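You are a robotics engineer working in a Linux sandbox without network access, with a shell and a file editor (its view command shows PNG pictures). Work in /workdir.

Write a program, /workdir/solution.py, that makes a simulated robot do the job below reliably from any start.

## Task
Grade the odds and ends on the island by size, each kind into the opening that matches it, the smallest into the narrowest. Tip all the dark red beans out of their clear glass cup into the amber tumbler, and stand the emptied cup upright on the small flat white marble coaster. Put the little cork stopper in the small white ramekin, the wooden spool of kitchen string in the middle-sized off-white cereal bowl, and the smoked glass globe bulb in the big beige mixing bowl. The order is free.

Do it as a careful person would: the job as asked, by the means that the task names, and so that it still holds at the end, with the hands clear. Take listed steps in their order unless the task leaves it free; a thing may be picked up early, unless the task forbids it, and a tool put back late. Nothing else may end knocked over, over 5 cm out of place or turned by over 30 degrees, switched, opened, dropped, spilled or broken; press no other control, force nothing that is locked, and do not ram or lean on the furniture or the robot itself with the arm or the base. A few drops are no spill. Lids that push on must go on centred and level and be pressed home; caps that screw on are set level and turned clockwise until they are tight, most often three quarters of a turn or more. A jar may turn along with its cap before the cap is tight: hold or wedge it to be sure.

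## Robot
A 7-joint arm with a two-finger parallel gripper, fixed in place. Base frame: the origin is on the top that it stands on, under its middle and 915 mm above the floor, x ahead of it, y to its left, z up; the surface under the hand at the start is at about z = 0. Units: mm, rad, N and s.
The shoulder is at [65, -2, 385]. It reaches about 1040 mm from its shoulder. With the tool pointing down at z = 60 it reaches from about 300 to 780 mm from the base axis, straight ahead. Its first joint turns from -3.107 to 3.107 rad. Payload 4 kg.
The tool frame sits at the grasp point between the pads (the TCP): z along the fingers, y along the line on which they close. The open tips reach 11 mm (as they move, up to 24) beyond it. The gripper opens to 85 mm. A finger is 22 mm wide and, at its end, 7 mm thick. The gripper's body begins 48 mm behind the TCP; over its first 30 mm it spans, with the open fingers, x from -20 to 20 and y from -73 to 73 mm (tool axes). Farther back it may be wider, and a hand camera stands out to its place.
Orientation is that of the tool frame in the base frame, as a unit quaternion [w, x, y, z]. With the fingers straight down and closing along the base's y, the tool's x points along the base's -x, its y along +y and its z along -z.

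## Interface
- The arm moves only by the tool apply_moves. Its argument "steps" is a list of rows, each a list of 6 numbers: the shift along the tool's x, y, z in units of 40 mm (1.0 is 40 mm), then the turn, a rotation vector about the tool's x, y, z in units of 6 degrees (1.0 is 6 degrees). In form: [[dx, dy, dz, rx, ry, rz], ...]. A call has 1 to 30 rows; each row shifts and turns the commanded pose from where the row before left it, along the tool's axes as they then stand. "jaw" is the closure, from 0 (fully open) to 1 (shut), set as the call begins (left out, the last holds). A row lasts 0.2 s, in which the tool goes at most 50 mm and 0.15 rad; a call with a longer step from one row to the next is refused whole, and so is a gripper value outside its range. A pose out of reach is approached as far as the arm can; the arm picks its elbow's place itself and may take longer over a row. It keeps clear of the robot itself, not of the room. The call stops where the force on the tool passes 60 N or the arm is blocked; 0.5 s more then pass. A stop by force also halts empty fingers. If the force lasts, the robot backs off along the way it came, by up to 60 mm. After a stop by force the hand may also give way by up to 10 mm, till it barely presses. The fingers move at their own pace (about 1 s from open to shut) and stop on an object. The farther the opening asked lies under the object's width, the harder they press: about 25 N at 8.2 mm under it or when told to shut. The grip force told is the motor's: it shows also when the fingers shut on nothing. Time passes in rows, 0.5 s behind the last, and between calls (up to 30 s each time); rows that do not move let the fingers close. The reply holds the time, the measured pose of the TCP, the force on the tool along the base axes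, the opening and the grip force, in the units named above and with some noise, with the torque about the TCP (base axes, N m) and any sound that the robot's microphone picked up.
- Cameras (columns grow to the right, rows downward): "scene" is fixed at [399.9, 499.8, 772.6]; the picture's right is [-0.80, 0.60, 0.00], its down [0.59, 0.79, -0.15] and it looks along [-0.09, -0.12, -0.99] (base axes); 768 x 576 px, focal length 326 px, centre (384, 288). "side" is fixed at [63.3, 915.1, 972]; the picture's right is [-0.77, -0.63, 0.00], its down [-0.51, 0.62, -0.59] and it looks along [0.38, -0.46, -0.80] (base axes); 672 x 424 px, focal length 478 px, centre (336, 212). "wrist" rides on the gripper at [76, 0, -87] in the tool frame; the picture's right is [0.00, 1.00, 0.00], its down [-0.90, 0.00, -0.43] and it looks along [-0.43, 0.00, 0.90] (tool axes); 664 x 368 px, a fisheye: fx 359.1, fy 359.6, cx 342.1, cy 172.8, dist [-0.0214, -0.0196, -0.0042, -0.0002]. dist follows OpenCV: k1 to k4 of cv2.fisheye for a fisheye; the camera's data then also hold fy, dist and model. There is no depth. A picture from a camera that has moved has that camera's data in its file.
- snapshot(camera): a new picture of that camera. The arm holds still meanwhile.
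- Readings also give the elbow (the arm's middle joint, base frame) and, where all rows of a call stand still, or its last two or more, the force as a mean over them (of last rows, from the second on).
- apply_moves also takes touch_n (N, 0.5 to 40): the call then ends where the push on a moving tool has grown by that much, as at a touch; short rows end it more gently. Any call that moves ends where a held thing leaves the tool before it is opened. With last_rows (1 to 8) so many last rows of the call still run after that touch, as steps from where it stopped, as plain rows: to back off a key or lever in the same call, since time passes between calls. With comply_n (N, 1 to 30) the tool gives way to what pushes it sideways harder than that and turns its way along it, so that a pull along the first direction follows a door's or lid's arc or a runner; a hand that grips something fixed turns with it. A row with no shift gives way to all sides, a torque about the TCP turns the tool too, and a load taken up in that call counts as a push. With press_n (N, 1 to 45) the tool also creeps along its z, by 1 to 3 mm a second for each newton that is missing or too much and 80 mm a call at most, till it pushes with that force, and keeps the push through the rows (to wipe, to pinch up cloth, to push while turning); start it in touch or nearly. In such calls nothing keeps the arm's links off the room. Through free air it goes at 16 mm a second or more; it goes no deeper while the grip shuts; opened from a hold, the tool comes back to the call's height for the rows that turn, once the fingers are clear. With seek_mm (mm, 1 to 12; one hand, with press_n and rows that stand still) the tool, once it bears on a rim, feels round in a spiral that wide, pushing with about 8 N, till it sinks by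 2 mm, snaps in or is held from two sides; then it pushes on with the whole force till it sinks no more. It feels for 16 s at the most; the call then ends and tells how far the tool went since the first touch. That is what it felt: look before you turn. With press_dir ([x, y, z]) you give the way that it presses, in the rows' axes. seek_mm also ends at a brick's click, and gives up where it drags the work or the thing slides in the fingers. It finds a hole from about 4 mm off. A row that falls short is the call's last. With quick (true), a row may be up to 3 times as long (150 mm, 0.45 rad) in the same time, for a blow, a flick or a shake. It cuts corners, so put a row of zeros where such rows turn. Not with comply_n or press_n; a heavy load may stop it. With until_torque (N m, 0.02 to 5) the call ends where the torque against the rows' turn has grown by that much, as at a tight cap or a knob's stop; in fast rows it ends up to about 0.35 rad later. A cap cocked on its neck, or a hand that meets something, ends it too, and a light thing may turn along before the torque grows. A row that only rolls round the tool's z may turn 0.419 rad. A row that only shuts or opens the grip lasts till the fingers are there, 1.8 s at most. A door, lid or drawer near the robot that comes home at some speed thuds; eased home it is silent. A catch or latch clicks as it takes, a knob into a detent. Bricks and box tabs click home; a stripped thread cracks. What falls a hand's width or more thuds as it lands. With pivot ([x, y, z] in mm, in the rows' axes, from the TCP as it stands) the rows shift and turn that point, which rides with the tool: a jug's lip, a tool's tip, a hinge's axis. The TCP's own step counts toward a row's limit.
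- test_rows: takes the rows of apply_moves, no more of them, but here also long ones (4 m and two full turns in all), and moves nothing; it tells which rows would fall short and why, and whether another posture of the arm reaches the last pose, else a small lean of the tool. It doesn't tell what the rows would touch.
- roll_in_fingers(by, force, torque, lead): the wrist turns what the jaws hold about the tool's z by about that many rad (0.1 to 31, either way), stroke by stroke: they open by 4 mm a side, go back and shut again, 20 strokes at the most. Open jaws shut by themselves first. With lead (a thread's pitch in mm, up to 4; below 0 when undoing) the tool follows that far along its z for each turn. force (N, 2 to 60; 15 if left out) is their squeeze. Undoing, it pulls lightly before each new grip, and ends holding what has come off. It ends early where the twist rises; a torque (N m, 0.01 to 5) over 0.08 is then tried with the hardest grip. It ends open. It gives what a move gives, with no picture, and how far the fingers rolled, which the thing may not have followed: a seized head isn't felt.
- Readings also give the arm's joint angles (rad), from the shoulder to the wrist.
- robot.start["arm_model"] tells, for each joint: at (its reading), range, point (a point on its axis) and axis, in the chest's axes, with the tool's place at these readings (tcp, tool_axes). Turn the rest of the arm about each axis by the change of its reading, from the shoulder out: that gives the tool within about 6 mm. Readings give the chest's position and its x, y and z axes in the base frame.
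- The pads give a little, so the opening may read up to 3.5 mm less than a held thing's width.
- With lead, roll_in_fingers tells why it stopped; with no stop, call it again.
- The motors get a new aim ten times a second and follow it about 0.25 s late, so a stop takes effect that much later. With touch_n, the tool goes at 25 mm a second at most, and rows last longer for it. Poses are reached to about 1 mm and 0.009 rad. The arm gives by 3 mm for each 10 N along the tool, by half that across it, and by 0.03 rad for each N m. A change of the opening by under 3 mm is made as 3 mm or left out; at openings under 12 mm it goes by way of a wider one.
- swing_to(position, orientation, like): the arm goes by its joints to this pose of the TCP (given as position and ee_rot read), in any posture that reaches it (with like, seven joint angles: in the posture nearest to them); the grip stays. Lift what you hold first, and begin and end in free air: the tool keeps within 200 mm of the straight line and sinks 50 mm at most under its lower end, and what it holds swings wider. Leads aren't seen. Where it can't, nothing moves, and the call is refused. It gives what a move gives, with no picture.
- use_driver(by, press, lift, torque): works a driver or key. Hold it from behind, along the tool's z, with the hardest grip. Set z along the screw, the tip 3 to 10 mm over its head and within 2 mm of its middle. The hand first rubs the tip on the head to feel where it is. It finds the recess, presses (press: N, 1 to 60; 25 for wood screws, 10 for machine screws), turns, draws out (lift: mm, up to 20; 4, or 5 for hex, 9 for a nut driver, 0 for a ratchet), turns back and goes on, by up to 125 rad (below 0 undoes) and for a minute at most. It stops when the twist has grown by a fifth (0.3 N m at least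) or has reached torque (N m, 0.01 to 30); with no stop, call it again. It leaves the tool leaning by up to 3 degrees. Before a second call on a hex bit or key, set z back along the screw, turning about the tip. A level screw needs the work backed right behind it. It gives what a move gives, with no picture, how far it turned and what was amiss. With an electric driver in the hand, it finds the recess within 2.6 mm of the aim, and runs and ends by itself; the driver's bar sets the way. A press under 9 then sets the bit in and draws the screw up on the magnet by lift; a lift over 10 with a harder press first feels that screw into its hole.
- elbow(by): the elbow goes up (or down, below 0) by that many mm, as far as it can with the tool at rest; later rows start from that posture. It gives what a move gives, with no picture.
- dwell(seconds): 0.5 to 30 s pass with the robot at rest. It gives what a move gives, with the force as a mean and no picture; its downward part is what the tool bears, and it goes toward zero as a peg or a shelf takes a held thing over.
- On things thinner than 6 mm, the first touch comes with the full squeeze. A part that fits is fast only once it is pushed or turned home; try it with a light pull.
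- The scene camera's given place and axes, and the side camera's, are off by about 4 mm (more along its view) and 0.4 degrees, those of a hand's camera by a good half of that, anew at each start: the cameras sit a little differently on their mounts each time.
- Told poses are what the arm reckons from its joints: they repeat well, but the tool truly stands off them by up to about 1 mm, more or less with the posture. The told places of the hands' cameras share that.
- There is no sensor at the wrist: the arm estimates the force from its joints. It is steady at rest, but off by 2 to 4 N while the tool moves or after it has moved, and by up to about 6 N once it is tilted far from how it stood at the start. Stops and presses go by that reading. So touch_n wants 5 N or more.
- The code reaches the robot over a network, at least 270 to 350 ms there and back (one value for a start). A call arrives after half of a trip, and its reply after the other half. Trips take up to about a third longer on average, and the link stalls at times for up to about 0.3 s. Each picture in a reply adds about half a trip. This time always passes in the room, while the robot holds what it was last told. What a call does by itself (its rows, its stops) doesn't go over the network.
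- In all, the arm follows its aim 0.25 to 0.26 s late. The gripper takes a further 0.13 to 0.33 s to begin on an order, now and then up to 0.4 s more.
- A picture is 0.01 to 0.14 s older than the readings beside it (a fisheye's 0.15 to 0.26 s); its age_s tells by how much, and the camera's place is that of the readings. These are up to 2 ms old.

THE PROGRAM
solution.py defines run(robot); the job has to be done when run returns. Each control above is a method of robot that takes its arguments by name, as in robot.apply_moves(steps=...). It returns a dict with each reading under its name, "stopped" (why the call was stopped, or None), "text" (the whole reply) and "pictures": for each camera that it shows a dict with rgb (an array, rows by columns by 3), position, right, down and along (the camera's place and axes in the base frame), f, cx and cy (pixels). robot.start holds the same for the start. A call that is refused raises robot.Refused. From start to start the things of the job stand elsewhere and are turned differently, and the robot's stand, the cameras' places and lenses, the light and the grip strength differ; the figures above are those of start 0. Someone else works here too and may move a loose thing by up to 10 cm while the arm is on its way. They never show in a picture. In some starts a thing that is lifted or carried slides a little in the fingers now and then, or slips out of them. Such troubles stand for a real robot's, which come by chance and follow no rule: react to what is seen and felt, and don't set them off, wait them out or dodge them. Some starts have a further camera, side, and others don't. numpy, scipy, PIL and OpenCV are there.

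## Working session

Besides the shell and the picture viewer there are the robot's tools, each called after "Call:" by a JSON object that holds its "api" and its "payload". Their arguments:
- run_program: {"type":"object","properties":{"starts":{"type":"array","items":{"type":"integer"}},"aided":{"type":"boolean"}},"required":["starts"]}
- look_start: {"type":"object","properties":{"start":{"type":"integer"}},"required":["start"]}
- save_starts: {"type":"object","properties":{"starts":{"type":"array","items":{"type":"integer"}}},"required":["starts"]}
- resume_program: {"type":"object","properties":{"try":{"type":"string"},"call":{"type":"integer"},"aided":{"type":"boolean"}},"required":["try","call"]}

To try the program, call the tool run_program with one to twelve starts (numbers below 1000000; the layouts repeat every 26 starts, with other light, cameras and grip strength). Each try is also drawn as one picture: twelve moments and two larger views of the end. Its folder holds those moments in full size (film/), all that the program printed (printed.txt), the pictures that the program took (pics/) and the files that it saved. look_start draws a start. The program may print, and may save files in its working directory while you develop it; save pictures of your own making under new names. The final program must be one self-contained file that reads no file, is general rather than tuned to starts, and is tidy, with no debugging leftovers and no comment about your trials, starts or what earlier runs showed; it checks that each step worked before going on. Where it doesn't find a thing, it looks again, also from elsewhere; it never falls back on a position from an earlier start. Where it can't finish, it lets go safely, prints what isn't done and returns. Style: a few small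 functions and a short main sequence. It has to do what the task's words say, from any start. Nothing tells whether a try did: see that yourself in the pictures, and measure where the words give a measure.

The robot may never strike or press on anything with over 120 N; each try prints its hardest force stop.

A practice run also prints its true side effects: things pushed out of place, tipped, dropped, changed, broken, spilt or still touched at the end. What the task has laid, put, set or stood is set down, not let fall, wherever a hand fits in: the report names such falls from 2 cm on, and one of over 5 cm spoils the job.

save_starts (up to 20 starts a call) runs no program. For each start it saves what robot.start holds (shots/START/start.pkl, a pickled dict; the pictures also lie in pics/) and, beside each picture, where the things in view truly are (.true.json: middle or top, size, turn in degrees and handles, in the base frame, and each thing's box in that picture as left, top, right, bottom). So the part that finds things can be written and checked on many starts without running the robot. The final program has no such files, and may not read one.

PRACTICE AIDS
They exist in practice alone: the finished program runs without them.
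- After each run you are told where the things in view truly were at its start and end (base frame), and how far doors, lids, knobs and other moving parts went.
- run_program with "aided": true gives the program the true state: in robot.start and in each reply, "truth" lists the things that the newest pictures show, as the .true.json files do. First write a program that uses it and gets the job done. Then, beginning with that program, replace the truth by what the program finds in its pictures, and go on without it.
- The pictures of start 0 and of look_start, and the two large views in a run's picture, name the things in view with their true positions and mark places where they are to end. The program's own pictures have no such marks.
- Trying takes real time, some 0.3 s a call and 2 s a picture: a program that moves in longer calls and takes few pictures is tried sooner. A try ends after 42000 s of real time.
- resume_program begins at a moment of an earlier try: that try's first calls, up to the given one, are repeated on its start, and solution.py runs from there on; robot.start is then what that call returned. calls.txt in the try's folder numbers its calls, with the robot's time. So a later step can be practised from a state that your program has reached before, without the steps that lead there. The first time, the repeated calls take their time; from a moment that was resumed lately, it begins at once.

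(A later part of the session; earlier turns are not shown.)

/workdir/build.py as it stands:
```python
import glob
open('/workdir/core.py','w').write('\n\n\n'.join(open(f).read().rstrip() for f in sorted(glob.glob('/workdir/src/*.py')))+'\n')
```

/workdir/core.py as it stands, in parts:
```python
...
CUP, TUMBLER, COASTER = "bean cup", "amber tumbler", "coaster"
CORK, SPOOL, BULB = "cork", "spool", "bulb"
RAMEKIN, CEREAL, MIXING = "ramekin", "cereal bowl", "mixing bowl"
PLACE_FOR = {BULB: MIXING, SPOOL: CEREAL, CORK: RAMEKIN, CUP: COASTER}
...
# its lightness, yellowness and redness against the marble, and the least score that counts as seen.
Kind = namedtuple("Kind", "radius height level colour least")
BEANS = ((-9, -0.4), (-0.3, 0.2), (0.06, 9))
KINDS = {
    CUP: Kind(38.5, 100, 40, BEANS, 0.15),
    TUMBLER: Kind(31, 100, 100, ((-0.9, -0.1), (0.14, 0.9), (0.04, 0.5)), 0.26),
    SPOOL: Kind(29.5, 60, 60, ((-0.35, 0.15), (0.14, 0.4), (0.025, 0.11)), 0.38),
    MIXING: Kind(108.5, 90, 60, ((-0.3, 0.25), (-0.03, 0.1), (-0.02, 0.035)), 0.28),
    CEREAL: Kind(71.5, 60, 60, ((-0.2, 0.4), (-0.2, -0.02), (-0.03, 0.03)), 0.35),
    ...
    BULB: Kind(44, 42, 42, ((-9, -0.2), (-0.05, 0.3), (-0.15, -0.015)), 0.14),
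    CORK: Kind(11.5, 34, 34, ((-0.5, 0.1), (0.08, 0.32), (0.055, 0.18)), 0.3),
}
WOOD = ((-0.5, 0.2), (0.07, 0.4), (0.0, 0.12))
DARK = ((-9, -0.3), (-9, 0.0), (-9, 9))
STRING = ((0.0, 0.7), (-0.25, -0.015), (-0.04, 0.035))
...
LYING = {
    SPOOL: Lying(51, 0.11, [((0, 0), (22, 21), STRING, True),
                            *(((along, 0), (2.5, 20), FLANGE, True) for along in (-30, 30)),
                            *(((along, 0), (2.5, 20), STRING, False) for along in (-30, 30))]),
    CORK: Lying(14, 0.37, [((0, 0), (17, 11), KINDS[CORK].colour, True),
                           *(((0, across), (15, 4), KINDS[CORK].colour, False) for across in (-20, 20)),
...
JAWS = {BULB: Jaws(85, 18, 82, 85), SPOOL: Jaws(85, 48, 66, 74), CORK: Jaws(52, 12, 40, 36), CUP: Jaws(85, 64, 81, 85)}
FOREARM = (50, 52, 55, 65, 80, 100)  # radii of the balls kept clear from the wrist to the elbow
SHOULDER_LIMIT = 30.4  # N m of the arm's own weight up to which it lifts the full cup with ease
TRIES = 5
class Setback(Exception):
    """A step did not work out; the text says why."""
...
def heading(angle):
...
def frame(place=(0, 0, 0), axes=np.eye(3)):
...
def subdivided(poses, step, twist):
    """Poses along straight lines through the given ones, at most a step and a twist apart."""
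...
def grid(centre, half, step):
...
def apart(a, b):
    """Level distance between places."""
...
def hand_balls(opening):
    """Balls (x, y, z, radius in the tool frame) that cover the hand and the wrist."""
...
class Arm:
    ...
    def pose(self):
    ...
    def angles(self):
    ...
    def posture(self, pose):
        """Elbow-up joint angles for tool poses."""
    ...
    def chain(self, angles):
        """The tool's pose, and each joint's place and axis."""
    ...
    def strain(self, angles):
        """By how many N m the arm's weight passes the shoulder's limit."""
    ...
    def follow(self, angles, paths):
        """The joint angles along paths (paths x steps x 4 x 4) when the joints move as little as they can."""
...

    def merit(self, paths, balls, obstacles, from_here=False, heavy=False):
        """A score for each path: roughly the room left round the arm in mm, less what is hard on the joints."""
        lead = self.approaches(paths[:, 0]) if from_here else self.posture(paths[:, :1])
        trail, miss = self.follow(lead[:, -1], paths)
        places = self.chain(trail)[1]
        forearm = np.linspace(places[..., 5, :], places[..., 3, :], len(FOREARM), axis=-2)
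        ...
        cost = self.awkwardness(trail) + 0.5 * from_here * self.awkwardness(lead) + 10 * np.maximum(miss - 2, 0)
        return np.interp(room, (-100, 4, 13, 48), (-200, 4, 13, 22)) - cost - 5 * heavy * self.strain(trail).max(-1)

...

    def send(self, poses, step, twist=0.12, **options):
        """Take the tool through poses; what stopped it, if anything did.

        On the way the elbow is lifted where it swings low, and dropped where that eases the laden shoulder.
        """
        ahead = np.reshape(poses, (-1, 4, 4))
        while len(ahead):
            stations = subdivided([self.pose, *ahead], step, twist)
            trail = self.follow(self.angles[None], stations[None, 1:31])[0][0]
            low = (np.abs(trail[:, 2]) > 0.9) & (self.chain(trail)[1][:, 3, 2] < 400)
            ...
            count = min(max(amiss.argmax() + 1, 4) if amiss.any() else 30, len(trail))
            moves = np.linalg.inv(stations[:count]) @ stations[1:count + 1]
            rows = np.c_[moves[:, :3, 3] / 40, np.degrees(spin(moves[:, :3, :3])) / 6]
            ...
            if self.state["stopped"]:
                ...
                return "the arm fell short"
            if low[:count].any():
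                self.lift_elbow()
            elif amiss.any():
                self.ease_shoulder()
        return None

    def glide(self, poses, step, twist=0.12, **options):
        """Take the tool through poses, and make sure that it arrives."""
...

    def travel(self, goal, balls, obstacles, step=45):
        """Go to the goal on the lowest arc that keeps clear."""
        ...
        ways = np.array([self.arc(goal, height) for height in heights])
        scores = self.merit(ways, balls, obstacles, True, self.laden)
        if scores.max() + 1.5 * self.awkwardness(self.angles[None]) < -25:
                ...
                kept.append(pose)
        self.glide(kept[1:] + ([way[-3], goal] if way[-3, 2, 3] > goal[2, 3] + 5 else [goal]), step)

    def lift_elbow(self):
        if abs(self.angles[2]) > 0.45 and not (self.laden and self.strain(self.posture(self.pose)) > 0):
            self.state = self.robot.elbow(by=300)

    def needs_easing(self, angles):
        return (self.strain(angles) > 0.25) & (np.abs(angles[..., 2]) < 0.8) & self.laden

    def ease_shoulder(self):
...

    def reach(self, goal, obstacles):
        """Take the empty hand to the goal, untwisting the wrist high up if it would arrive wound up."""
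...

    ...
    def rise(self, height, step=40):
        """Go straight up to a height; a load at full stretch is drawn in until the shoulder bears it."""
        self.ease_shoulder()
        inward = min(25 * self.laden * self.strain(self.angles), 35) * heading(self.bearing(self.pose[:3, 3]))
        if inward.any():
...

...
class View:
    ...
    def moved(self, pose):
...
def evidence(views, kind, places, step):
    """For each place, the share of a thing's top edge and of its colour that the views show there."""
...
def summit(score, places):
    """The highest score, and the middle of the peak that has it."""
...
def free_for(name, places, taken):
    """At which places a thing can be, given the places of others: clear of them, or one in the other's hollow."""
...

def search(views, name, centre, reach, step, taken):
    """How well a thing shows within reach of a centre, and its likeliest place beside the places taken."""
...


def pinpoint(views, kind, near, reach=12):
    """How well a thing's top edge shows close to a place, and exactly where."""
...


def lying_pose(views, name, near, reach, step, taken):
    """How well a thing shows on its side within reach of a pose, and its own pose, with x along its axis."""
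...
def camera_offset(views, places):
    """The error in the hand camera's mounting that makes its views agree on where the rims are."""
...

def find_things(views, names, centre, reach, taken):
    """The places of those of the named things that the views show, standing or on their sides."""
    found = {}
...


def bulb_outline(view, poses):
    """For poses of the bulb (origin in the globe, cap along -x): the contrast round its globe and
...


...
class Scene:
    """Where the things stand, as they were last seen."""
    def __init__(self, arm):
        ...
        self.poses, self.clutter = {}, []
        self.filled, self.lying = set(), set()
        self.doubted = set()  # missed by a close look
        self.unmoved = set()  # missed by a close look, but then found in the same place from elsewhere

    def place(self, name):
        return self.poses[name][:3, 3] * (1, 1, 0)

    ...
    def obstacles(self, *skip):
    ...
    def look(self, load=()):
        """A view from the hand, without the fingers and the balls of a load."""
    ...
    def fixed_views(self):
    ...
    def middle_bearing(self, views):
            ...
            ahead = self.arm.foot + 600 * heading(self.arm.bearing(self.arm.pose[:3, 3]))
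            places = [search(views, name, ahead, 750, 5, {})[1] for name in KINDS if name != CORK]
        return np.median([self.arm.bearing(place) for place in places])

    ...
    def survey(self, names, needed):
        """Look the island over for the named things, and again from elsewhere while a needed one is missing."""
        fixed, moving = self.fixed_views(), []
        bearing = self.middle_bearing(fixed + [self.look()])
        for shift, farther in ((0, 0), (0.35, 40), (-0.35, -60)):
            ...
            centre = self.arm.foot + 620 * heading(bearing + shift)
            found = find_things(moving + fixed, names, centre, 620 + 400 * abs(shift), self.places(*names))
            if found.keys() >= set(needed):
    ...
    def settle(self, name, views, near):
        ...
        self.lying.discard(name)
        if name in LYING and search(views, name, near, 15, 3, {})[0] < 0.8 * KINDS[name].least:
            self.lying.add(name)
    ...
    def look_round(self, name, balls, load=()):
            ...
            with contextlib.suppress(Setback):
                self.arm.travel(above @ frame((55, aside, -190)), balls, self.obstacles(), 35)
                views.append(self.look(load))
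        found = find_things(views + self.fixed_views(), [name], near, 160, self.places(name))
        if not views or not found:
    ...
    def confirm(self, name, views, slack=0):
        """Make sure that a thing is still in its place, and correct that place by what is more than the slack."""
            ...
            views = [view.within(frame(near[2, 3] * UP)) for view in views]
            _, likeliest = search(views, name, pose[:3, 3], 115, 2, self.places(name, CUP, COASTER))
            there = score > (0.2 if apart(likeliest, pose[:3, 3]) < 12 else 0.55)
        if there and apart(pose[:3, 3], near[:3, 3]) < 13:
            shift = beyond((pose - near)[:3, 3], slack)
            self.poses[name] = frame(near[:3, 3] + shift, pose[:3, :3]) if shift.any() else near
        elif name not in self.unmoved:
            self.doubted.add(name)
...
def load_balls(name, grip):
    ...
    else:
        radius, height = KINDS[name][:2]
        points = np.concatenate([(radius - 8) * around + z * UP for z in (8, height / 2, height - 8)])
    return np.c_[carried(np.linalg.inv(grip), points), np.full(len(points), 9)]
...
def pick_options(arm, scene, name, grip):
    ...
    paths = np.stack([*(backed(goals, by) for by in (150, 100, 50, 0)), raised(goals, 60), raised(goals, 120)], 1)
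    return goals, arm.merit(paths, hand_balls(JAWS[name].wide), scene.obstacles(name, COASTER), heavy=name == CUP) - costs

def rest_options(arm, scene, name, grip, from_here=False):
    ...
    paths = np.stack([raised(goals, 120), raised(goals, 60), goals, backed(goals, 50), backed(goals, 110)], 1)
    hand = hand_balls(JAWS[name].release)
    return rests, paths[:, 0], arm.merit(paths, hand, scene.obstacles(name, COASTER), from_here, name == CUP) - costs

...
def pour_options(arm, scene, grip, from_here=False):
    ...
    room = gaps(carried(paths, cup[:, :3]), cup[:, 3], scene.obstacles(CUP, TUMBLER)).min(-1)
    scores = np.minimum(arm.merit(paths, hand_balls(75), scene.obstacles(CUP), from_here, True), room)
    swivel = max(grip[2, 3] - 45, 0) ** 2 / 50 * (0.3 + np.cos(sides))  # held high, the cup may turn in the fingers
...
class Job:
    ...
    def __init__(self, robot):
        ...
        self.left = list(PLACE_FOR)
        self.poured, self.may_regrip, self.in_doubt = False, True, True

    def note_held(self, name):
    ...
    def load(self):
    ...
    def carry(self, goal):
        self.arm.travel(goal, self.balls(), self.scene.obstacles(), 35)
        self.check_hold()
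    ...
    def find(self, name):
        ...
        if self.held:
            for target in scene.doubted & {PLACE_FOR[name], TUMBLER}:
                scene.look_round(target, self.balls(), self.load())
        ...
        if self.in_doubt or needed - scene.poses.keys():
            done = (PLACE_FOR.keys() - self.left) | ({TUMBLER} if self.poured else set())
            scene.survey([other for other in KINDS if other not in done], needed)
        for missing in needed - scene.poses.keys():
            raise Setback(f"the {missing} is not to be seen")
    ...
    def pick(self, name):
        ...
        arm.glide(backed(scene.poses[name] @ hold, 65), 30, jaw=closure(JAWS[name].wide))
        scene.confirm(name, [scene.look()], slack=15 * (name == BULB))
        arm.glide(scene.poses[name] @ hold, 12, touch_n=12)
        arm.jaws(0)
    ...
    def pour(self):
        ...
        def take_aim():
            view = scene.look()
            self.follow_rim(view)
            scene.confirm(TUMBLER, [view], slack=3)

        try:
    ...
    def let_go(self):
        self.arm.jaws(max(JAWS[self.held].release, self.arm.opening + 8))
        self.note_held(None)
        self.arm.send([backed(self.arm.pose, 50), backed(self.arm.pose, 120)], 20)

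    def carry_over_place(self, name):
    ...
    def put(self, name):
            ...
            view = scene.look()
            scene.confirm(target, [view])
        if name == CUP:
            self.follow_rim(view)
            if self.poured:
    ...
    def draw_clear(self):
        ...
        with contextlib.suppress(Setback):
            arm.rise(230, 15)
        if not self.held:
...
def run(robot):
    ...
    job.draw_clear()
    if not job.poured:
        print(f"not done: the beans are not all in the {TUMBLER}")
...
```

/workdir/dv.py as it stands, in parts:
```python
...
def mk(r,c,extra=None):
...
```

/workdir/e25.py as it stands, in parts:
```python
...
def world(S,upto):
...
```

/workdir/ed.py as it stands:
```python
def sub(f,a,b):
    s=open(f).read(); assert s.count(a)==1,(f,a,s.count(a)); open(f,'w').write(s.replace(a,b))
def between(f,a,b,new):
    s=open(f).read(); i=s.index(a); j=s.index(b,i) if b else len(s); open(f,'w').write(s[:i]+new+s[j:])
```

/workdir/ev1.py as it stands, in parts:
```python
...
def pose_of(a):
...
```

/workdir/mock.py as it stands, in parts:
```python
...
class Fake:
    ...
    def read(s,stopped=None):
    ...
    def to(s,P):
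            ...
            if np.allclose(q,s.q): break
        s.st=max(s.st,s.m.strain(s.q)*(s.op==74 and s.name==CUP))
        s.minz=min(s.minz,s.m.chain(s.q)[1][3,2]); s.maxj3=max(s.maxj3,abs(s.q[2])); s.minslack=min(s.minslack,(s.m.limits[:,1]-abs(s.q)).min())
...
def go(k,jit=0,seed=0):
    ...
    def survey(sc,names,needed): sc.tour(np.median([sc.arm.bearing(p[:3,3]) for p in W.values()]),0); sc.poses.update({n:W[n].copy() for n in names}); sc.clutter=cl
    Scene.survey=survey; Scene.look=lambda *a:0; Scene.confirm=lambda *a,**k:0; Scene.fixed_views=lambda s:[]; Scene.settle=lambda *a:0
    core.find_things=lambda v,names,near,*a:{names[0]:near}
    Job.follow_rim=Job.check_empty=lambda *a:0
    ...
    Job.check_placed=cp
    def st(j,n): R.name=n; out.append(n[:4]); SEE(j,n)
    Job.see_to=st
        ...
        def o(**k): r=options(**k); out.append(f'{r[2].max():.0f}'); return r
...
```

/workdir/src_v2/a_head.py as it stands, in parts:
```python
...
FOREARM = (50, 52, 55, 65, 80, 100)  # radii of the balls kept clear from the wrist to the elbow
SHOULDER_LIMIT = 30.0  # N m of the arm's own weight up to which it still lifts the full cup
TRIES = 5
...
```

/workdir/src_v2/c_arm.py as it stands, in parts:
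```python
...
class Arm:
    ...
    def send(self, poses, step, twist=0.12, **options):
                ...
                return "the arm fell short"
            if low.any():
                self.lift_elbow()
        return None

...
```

```bash
cd /workdir && cat > e26.py <<'E'
from e25 import *
import collections
R=collections.defaultdict(lambda:[[],[]])
for d in sorted(glob.glob('runs/02[078]_*')):
    S=load(d[5:])
    for i,(n,c,r) in enumerate(S):
        if 'pick' not in n: continue
        P=world(S,i); v=mk(r,c); tcp=pose_of(r['arm']); tgt=min((k for k in PLACE_FOR if k in P),key=lambda k:apart(P[k],(tcp@frame((0,0,100)))[:3,3]))
        for k in P:
            if k!=tgt and apart(P[k],P[tgt])<220 and k not in(BULB,COASTER) and not(k in(SPOOL,CORK) and apart(P[k],P[PLACE_FOR[k]])<30):
                s,p=search([v],k,P[k],110,3,{o:P[o] for o in P if o!=k}); ok=apart(p,P[k])<20
                R[k][0 if ok else 1].append((round(s/KINDS[k].least,1),int(apart(P[k],P[tgt]))))
for k,(a,b) in R.items(): print(k,'true near',sorted(s for s,d in a if d<130+KINDS[k].radius-30),'false',len(b),sorted(b)[-5:])
E
python e26.py
```

```text
amber tumbler true near [0.4, 0.7, 0.8, 0.9, 1.0, 1.0, 1.5, 1.5, 1.5, 1.5, 1.6, 1.8, 1.9, 1.9, 1.9, 2.0, 2.0, 2.1, 2.1, 2.4] false 13 [(0.2, 208), (0.2, 208), (0.2, 208), (0.2, 208), (0.3, 116)]
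ramekin true near [0.7, 1.1, 1.3, 1.3, 1.5, 1.6, 1.6, 1.7, 1.7, 1.8, 1.9, 2.0, 2.0] false 10 [(0.5, 146), (0.6, 114), (0.6, 183), (1.2, 146), (1.4, 183)]
cork true near [2.1, 2.2] false 16 [(0.2, 115), (0.2, 115), (0.2, 147), (0.2, 147), (0.2, 205)]
bean cup true near [0.7, 1.2, 1.4, 1.5, 2.7, 2.8] false 13 [(0.3, 212), (0.4, 103), (0.4, 212), (0.6, 103), (1.1, 174)]
spool true near [] false 11 [(0.1, 160), (0.1, 160), (0.2, 174), (0.2, 174), (0.2, 182)]
cereal bowl true near [] false 2 [(0.2, 217), (0.5, 217)]
mixing bowl true near [0.9, 0.9, 1.0] false 5 [(0.3, 188), (0.4, 188), (0.5, 203), (0.6, 211), (0.6, 217)]
```

```bash
cd /workdir && grep -E "survey|ok .* amber| rim" runs/028_start142/log.txt | cut -c1-160; cat > e27.py <<'E'
from e25 import *
S=load('028_start142'); tour=[mk(r,c) for n,c,r in S if 'tour' in n][:10]; P=world(S,14); off=camera_offset(tour,P); print(off[:3,3])
for i,(n,c,r) in enumerate(S):
    if 'take_aim' in n:
        v=mk(r,c); v=v.moved(v.pose@off); s,p=pinpoint([v],KINDS[TUMBLER],P[TUMBLER],14); s2,p2=search([v],TUMBLER,p,115,2,{}); print(n,round(s,2),p-P[TUMBLER],round(s2,2),p2-p)
KINDS[CUP]=KINDS[CUP]._replace(colour=((-9,9),)*3)
for run in('028_start150','028_start154','028_start142','028_start125'):
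    S=load(run); idx=[i for i,(n,c,r) in enumerate(S) if 'tour' in n][-10:]; V=[mk(S[i][2],'wrist') for i in idx]; F=[mk(r,c) for n,c,r in S[idx[-1]+1:]]; P=world(S,len(S))
    tk={n:P[n] for n in(TUMBLER,MIXING,CEREAL,RAMEKIN)}
    s,p=search(V+F,CUP,np.array([550,380,0]),620,3,tk); s2,p2=search(V+F,CUP,np.array([550,380,0]),620,3,tk|{SPOOL:P[CUP]})
    print(run,round(s,3),round(apart(p,P[CUP])),'false',round(s2,3),p2,'coaster',search(V+F,COASTER,np.array([550,380,0]),620,3,tk),P[COASTER])
    for i,(n,c,r) in enumerate(S):
        if n.startswith('156 pick'): s,p=search([mk(r,c)],CUP,P[CUP],115,2,tk); print(s,p-P[CUP])
E
python e27.py
```

```text
survey 26 {'bean': 2, 'ambe': 1, 'spoo': 1, 'mixi': 1, 'cere': 1, 'rame': 1, 'coas': 2, 'bulb': 1, 'cork': 2} 140 [4.4 1.9 1. ]
 rim 110 [ 2.2 -0.3  0. ]
 ok 110 amber tumbler 1
 rim 116 [-2.8 -0.5  1.2]
 rim 136 [0. 0. 0.]
 ok 136 amber tumbler 1
 rim 141 [0. 0. 0.]
 ok 141 amber tumbler 1
 rim 160 [ 3.4  0.9 -2.8]
[4.2 2.1 1. ]
110 take_aim1033 0.75 [-0.5 -1.1  0. ] 0.64 [0.4 0.4 0. ]
116 take_aim1033 0.45 [ 0.2 -0.7  0. ] 0.35 [-2.1 -0.1  0. ]
136 take_aim1033 0.75 [-0.6 -0.9  0. ] 0.63 [0.2 0.1 0. ]
141 take_aim1033 0.65 [ 0.4 -1.3  0. ] 0.44 [1.  0.4 0. ]
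028_start150 0.45 2 false 0.274 [-25.9 581.    0. ] coaster (0.5836711249396307, array([826. , 492.1,   0. ])) [825. 491.   0.]
0.5642107964012709 [ 66.  -27.5   0. ]
028_start154 0.438 4 false 0.281 [ 27.6 592.9   0. ] coaster (0.493927730372473, array([850. , 364.4,   0. ])) [854. 365.   0.]
028_start142 0.37 8 false 0.243 [226.1 166.2   0. ] coaster (0.42189726150400886, array([708.4, 620. ,   0. ])) [709. 618.   0.]
028_start125 0.422 7 false 0.242 [  4.8 439.9   0. ] coaster (0.44592159426044314, array([567.5, 660.9,   0. ])) [567. 661.   0.]
```

```bash
cd /workdir && python - <<'E'
from ed import *
import re
A,B,C,D,E_,F,G=['src/'+f+'.py' for f in('a_head','b_geom','c_arm','d_sight','e_scene','f_plans','g_job')]
# kinds carry their names
s=open(A).read()
s=s.replace('Kind = namedtuple("Kind", "radius','Kind = namedtuple("Kind", "name radius').replace("KINDS = {\n","KINDS = {kind.name: kind for kind in (\n")
s=re.sub(r"    (\w+): Kind\(",r"    Kind(\1, ",s)
s=s.replace("(0.055, 0.18)), 0.3),\n}\n","(0.055, 0.18)), 0.3),\n)}\nEMPTY_CUP = KINDS[CUP]._replace(colour=((-9, 9),) * 3, least=0.3)\n")
s=s.replace("SHOULDER_LIMIT = 30.4","SHOULDER_LIMIT = 30.0")
open(A,'w').write(s)
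between(D,"def search(","def pinpoint(",'''def search(views, kind, centre, reach, step, taken):
    """How well a thing shows within reach of a centre, and its likeliest place beside the places taken."""
    places = grid(centre, reach + kind.radius + 4 * step, step)
    edge, colour = evidence(views, kind, places, step)
    allowed = free_for(kind.name, places, taken) & (apart(places, centre) < reach)
    return summit(edge * (0.15 + colour) * allowed, places)


''')
between(D,"def find_things(","def bulb_outline(",'''def find_things(views, kinds, centre, reach, taken):
    """The places of those of the things that the views show, standing or on their sides."""
    found = {}
    for kind in kinds:
        score, place = search(views, kind, centre, reach, 3, taken | found)
        if score > kind.least:
            found[kind.name] = place
        elif kind.name in LYING:
            score, pose = lying_pose(views, kind.name, frame(centre), reach, 3, taken | found)
            if score > LYING[kind.name].least:
                found[kind.name] = pose[:3, 3]
    return found


''')
sub(F,"        radius, height = KINDS[name][:2]\n","        radius, height = KINDS[name].radius, KINDS[name].height\n")
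sub(E_,"search(views, name, ahead, 750, 5, {})[1] for name in KINDS if name != CORK]","search(views, kind, ahead, 750, 5, {})[1] for kind in KINDS.values() if kind.name != CORK]")
sub(E_,"find_things(moving + fixed, names, centre, 620 + 400 * abs(shift), self.places(*names))","find_things(moving + fixed, kinds, centre, 620 + 400 * abs(shift), self.places(*names))")
sub(E_,"        fixed, moving = self.fixed_views(), []\n","        kinds, fixed, moving = [self.kind(name) for name in names], self.fixed_views(), []\n")
sub(E_,"search(views, name, near, 15, 3, {})","search(views, KINDS[name], near, 15, 3, {})")
sub(E_,"self.fixed_views(), [name], near","self.fixed_views(), [self.kind(name)], near")
sub(E_,"        self.filled, self.lying = set(), set()\n","        self.filled, self.lying, self.poured = set(), set(), False\n")
sub(E_,"    def place(self, name):","""    def kind(self, name):
        return EMPTY_CUP if name == CUP and self.poured else KINDS[name]

    def place(self, name):""")
between(E_,"            _, likeliest = search","        if there and",'''            kind, others = self.kind(name), self.places(name, CUP, COASTER)
            here, around = (search(views, kind, pose[:3, 3], reach, 2, others)[0] for reach in (10, 115))
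            there = score > (0.2 if here > 0.7 * around else 0.55)
''')
between(E_,"        elif name not in self.unmoved:",None,'''        else:
            self.doubt(name)

    def doubt(self, name):
        if name not in self.unmoved:
            self.doubted.add(name)
            raise Setback(f"the {name} is not where it was")

    def watch_glasses(self, view, beside):
        """Make sure that neither tall glass shows in a new place beside a thing that the hand is going to."""
        for name in {CUP, TUMBLER} & self.poses.keys() - {beside}:
            if not self.poured or name == TUMBLER:
                score, place = search([view], KINDS[name], self.place(name), 110, 3, self.places(name))
                moved = apart(place, self.place(name)) > 20 and score > 0.7 * KINDS[name].least
                if moved and apart(place, self.place(beside)) < 170:
                    self.doubt(name)
''')
s=open(G).read()
s=s.replace("self.poured, self.may_regrip, self.in_doubt = False, True, True","self.may_regrip, self.in_doubt = True, True").replace("self.poured","self.scene.poured").replace("job.poured","job.scene.poured")
open(G,'w').write(s)
between(G,"            done = (PLACE_FOR","        for missing in",'''            sought = needed if scene.poured and name == CUP else KINDS.keys() - (PLACE_FOR.keys() - self.left)
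            scene.survey([other for other in KINDS if other in sought], needed)
''')
sub(G,"        scene.confirm(name, [scene.look()], slack=15 * (name == BULB))\n","""        view = scene.look()
        scene.confirm(name, [view], slack=15 * (name == BULB))
        scene.watch_glasses(view, name)
""")
sub(G,"            scene.confirm(target, [view])\n","            scene.confirm(target, [view])\n            scene.watch_glasses(view, target)\n")
sub(G,"scene.doubted & {PLACE_FOR[name], TUMBLER}:","scene.doubted & {PLACE_FOR[name], TUMBLER, CUP} - {name}:")
sub(G,"""        self.note_held(None)
        self.arm.send(""","""        self.note_held(None)
        self.scene.unmoved.clear()
        self.arm.send(""")
sub(G,"self.scene.obstacles(), 35)","self.scene.obstacles())")
sub(E_,"balls, self.obstacles(), 35)","balls, self.obstacles())")
sub(G,"arm.rise(230, 15)","arm.rise(230, 10)")
# no easing of the shoulder; strain costs by stage
between(C,"    def send(","            moves = np.linalg.inv",'''    def send(self, poses, step, twist=0.12, **options):
        """Take the tool through poses, lifting the elbow whenever it swings low; what stopped it, if anything did."""
        ahead = np.reshape(poses, (-1, 4, 4))
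        while len(ahead):
            stations = subdivided([self.pose, *ahead], step, twist)
            trail = self.follow(self.angles[None], stations[None, 1:31])[0][0]
            low = (np.abs(trail[:, 2]) > 0.9) & (self.chain(trail)[1][:, 3, 2] < 400)
            count = min(max(low.argmax() + 1, 4) if low.any() else 30, len(trail))
''')
sub(C,'''            if low[:count].any():
                self.lift_elbow()
            elif amiss.any():
                self.ease_shoulder()
''','''            if low.any():
                self.lift_elbow()
''')
between(C,"    def needs_easing","    def reach(","")
sub(C,"self.strain(self.posture(self.pose)) > 0)","self.strain(self.posture(self.pose)) > 0.5)")
sub(C,"        self.ease_shoulder()\n","")
sub(C,"min(25 * self.laden * self.strain(self.angles), 35)","28 * self.laden * self.strain(self.angles)")
sub(C,"from_here=False, heavy=False):","from_here=False, strain_cost=0):")
sub(C,"        return np.interp(room, (-100, 4, 13, 48), (-200, 4, 13, 22)) - cost - 5 * heavy * self.strain(trail).max(-1)","        cost += strain_cost * self.strain(trail).max(-1) ** 2\n        return np.interp(room, (-100, 4, 13, 48), (-200, 4, 13, 22)) - cost")
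sub(C,"def travel(self, goal, balls, obstacles, step=45):","def travel(self, goal, balls, obstacles):")
sub(C,"obstacles, True, self.laden)","obstacles, True, 3 * self.laden)")
sub(C,"        self.glide(kept[1:] + ([way[-3], goal] if way[-3, 2, 3] > goal[2, 3] + 5 else [goal]), step)","        kept += [way[-3], goal] if way[-3, 2, 3] > goal[2, 3] + 5 else [goal]\n        self.glide(kept[1:], *(18, 0.06) if self.laden else (40, 0.12))")
sub(F,"    return goals, arm.merit(paths, hand_balls(JAWS[name].wide), scene.obstacles(name, COASTER), heavy=name == CUP) - costs","    hand, obstacles = hand_balls(JAWS[name].wide), scene.obstacles(name, COASTER)\n    return goals, arm.merit(paths, hand, obstacles, strain_cost=2 * (name == CUP)) - costs")
sub(F,"""    hand = hand_balls(JAWS[name].release)
    return rests, paths[:, 0], arm.merit(paths, hand, scene.obstacles(name, COASTER), from_here, name == CUP) - costs""","""    hand, obstacles = hand_balls(JAWS[name].release), scene.obstacles(name, COASTER)
    return rests, paths[:, 0], arm.merit(paths, hand, obstacles, from_here, strain_cost=2 * (name == CUP)) - costs""")
sub(F,"scene.obstacles(CUP), from_here, True)","scene.obstacles(CUP), from_here, strain_cost=9)")
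sub('mock.py',"{names[0]:near}","{names[0].name:near}")
sub('mock.py',"(s.op==74 and s.name==CUP)","(s.op==74 and s.name==CUP and s.job.arm.laden)")
sub('mock.py',"R.name=n;","R.name=n; R.job=j;")
sub('mock.py',"Scene.fixed_views=","Scene.watch_glasses=lambda *a:0; Scene.fixed_views=")
E
python build.py; cat > e28.py <<'E'
from e25 import *
import collections
R=collections.defaultdict(list); rng=np.random.default_rng(0)
for d in sorted(glob.glob('runs/02[078]_*')):
    if d.endswith('128'): continue
    S=load(d[5:]); tour=[mk(r,c) for n,c,r in S if 'tour' in n][:10]; off=camera_offset(tour,world(S,14))
    L={l.split()[1]:' '.join(l.split()[2:-1]) for l in open(d+'/log.txt') if l.startswith(' ok')}
    for i,(n,c,r) in enumerate(S):
        k=L.get(n.split()[0])
        if k not in KINDS or k in(BULB,MIXING): continue
        P=world(S,i); v=mk(r,c); v=v.moved(v.pose@off); ot={o:P[o] for o in P if o not in(k,CUP,COASTER) and apart(P[o],P[k])>60}
        for j in range(5):
            near=P[k]+(j>0)*rng.uniform(25,100)*heading(rng.uniform(0,6.3)); s,p=pinpoint([v],KINDS[k],near,14)
            h,a=(search([v],KINDS[k],p,q,2,ot)[0] for q in(10,115)) if s>.15 else(0,1)
            R[k].append((j>0,s,h/(a+1e-6),apart(p,near)))
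for k,x in R.items():
    x=np.array(x); f=x[:,0]>0; o=[]
    for ratio in(.99,.7,.5):
        acc=(x[:,1]>np.where(x[:,2]>ratio,.2,.55))&(x[:,3]<13); o.append(f'{ratio}: miss {(~acc[~f]).sum()}/{(~f).sum()} false {acc[f].sum()}/{f.sum()}')
    print(k,*o,'min true',np.sort(x[~f,1])[:3].round(2).tolist(),'false',np.sort(x[f&(x[:,2]>.7),1])[-3:].round(2).tolist(),sep=' | ')
E
(python mock.py "range(0,26)" > m1.txt 2>&1 &) ; python e28.py; sleep 60; cat m1.txt | sed 's/bulb.*bean//' | cut -c1-250 | awk '$0 !~ /st0.0/'
```

```text
spool | 0.99: miss 2/35 false 0/140 | 0.7: miss 0/35 false 1/140 | 0.5: miss 0/35 false 2/140 | min true | [0.37, 0.38, 0.42] | false | [0.16, 0.28]
cereal bowl | 0.99: miss 0/26 false 0/104 | 0.7: miss 0/26 false 2/104 | 0.5: miss 0/26 false 3/104 | min true | [0.51, 0.52, 0.54] | false | [0.18, 0.27, 0.31]
cork | 0.99: miss 2/36 false 0/144 | 0.7: miss 0/36 false 0/144 | 0.5: miss 0/36 false 0/144 | min true | [0.31, 0.34, 0.34] | false | [0.25]
ramekin | 0.99: miss 0/26 false 0/104 | 0.7: miss 0/26 false 1/104 | 0.5: miss 0/26 false 1/104 | min true | [0.62, 0.66, 0.69] | false | [0.25, 0.29, 0.31]
bean cup | 0.99: miss 0/28 false 0/112 | 0.7: miss 0/28 false 0/112 | 0.5: miss 0/28 false 0/112 | min true | [0.27, 0.27, 0.28] | false | [0.23]
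amber tumbler | 0.99: miss 1/36 false 0/144 | 0.7: miss 0/36 false 0/144 | 0.5: miss 0/36 false 0/144 | min true | [0.47, 0.5, 0.53] | false | []
coaster | 0.99: miss 2/26 false 0/104 | 0.7: miss 2/26 false 1/104 | 0.5: miss 2/26 false 3/104 | min true | [0.19, 0.24, 0.43] | false | [0.27, 0.28]
1  p16@20 15 15 | 16 16 | z381 j3 0.90 slack 0.38 sw1 el0 st0.2 rows805 6s
17  p15@20 13 14 | 17 17 | z368 j3 0.88 slack 0.38 sw1 el0 st0.5 rows787 6s
```

```bash
cd /workdir && cat m1.txt | tail -60; wc -l core.py src/*.py; cat solution.py
```

```text
0 bulb p14@75 12 12 | spoo p22@90 5 5 | cork p20@80 8 8 | bean p21@35 11 11 | 4 4 | z359 j3 1.00 slack 0.42 sw1 el0 st0.0 rows767 7s
1 bulb p18@78 12 12 | spoo p22@70 1 1 | cork p20@80 8 8 | bean p16@20 15 15 | 16 16 | z381 j3 0.90 slack 0.38 sw1 el0 st0.2 rows805 6s
2 bulb p15@75 13 13 | spoo p17@90 5 5 | cork p15@90 9 9 | bean p21@30 15 15 | 20 20 | z412 j3 0.79 slack 0.34 sw1 el0 st0.0 rows788 6s
3 bulb p16@75 12 12 | spoo p21@80 1 2 | cork p21@80 8 8 | bean p19@30 15 15 | 21 21 | z419 j3 0.85 slack 0.24 sw1 el0 st0.0 rows853 6s
4 bulb p19@71 10 10 | spoo p16@90 5 5 | cork p12@80 8 8 | bean p21@30 15 15 | 22 22 | z389 j3 1.00 slack 0.43 sw1 el0 st0.0 rows814 6s
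5 bulb p14@75 14 14 | spoo p22@90 3 3 | cork p17@90 9 9 | bean p16@20 12 12 | 17 17 | z373 j3 0.82 slack 0.28 sw1 el0 st0.0 rows816 6s
6 bulb p21@71 9 9 | spoo p22@80 5 5 | cork p21@80 8 8 | bean p21@30 15 15 | 20 20 | z369 j3 0.86 slack 0.40 sw1 el0 st0.0 rows835 7s
7 bulb p20@69 10 10 | spoo p21@80 4 5 | cork p20@80 8 8 | bean p21@30 15 15 | 22 22 | z391 j3 0.95 slack 0.27 sw1 el0 st0.0 rows817 6s
8 bulb p20@71 10 10 | spoo p22@80 5 5 | cork p21@80 8 8 | bean p16@20 11 11 | 17 17 | z385 j3 0.92 slack 0.18 sw1 el0 st0.0 rows813 6s
9 bulb p17@78 13 13 | spoo p16@90 5 5 | cork p20@80 8 8 | bean p21@30 15 15 | 15 15 | z352 j3 0.94 slack 0.39 sw1 el0 st0.0 rows816 6s
10 bulb p18@78 12 12 | spoo p22@80 5 5 | cork p19@90 9 9 | bean p21@30 15 15 | 22 22 | z424 j3 0.85 slack 0.40 sw1 el0 st0.0 rows779 6s
11 bulb p16@75 11 11 | spoo p21@90 5 5 | cork p14@90 9 9 | bean p20@30 14 14 | 21 21 | z412 j3 0.86 slack 0.20 sw1 el0 st0.0 rows807 6s
12 bulb p17@78 13 13 | spoo p19@90 5 5 | cork p18@80 8 8 | bean p10@15 10 10 | 12 12 | z295 j3 0.90 slack 0.19 sw1 el0 st0.0 rows840 6s
13 bulb p13@75 12 12 | spoo p22@80 5 5 | cork p20@80 8 8 | bean p21@30 15 15 | 22 22 | z416 j3 0.78 slack 0.14 sw1 el0 st0.0 rows785 6s
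14 bulb p20@71 9 9 | spoo p21@90 5 5 | cork p14@80 8 8 | bean p13@15 7 7 | 15 16 | z360 j3 0.90 slack 0.09 sw1 el0 st0.0 rows833 6s
15 bulb p16@71 14 14 | spoo p22@90 5 5 | cork p17@80 8 8 | bean p18@30 15 15 | 13 20 | z327 j3 0.78 slack 0.32 sw1 el0 st0.0 rows811 6s
16 bulb p15@75 13 13 | spoo p22@90 3 3 | cork p21@80 8 8 | bean p20@30 14 14 | 21 21 | z375 j3 1.25 slack 0.25 sw1 el0 st0.0 rows790 6s
17 bulb p18@78 12 12 | spoo p22@80 5 5 | cork p21@80 8 8 | bean p15@20 13 14 | 17 17 | z368 j3 0.88 slack 0.38 sw1 el0 st0.5 rows787 6s
18 bulb p17@78 13 13 | spoo p14@70 -1 1 | cork p16@80 8 8 | bean p21@30 13 13 | 22 22 | z371 j3 0.94 slack 0.36 sw1 el0 st0.0 rows797 6s
19 bulb p15@75 14 14 | spoo p22@90 5 5 | cork p8@80 6 8 | bean p14@30 14 15 | 18 18 | z359 j3 1.28 slack 0.19 sw1 el0 st0.0 rows801 6s
20 bulb p15@75 14 14 | spoo p22@70 1 1 | cork p21@80 8 8 | bean p22@40 3 3 | 7 7 | z417 j3 0.84 slack 0.39 sw1 el0 st0.0 rows815 6s
  1209 core.py
    74 src/a_head.py
    85 src/b_geom.py
   232 src/c_arm.py
   259 src/d_sight.py
   172 src/e_scene.py
   117 src/f_plans.py
   258 src/g_job.py
  2406 total
import sys
sys.path.insert(0,'/workdir')
import dev,core
def hook(spy):
    if abs(spy.T[core.CUP]['centre'][0]-654)<2: core.ROOM_ENOUGH=7
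hook.tour=1
def run(robot): dev.run(robot,hook)
```

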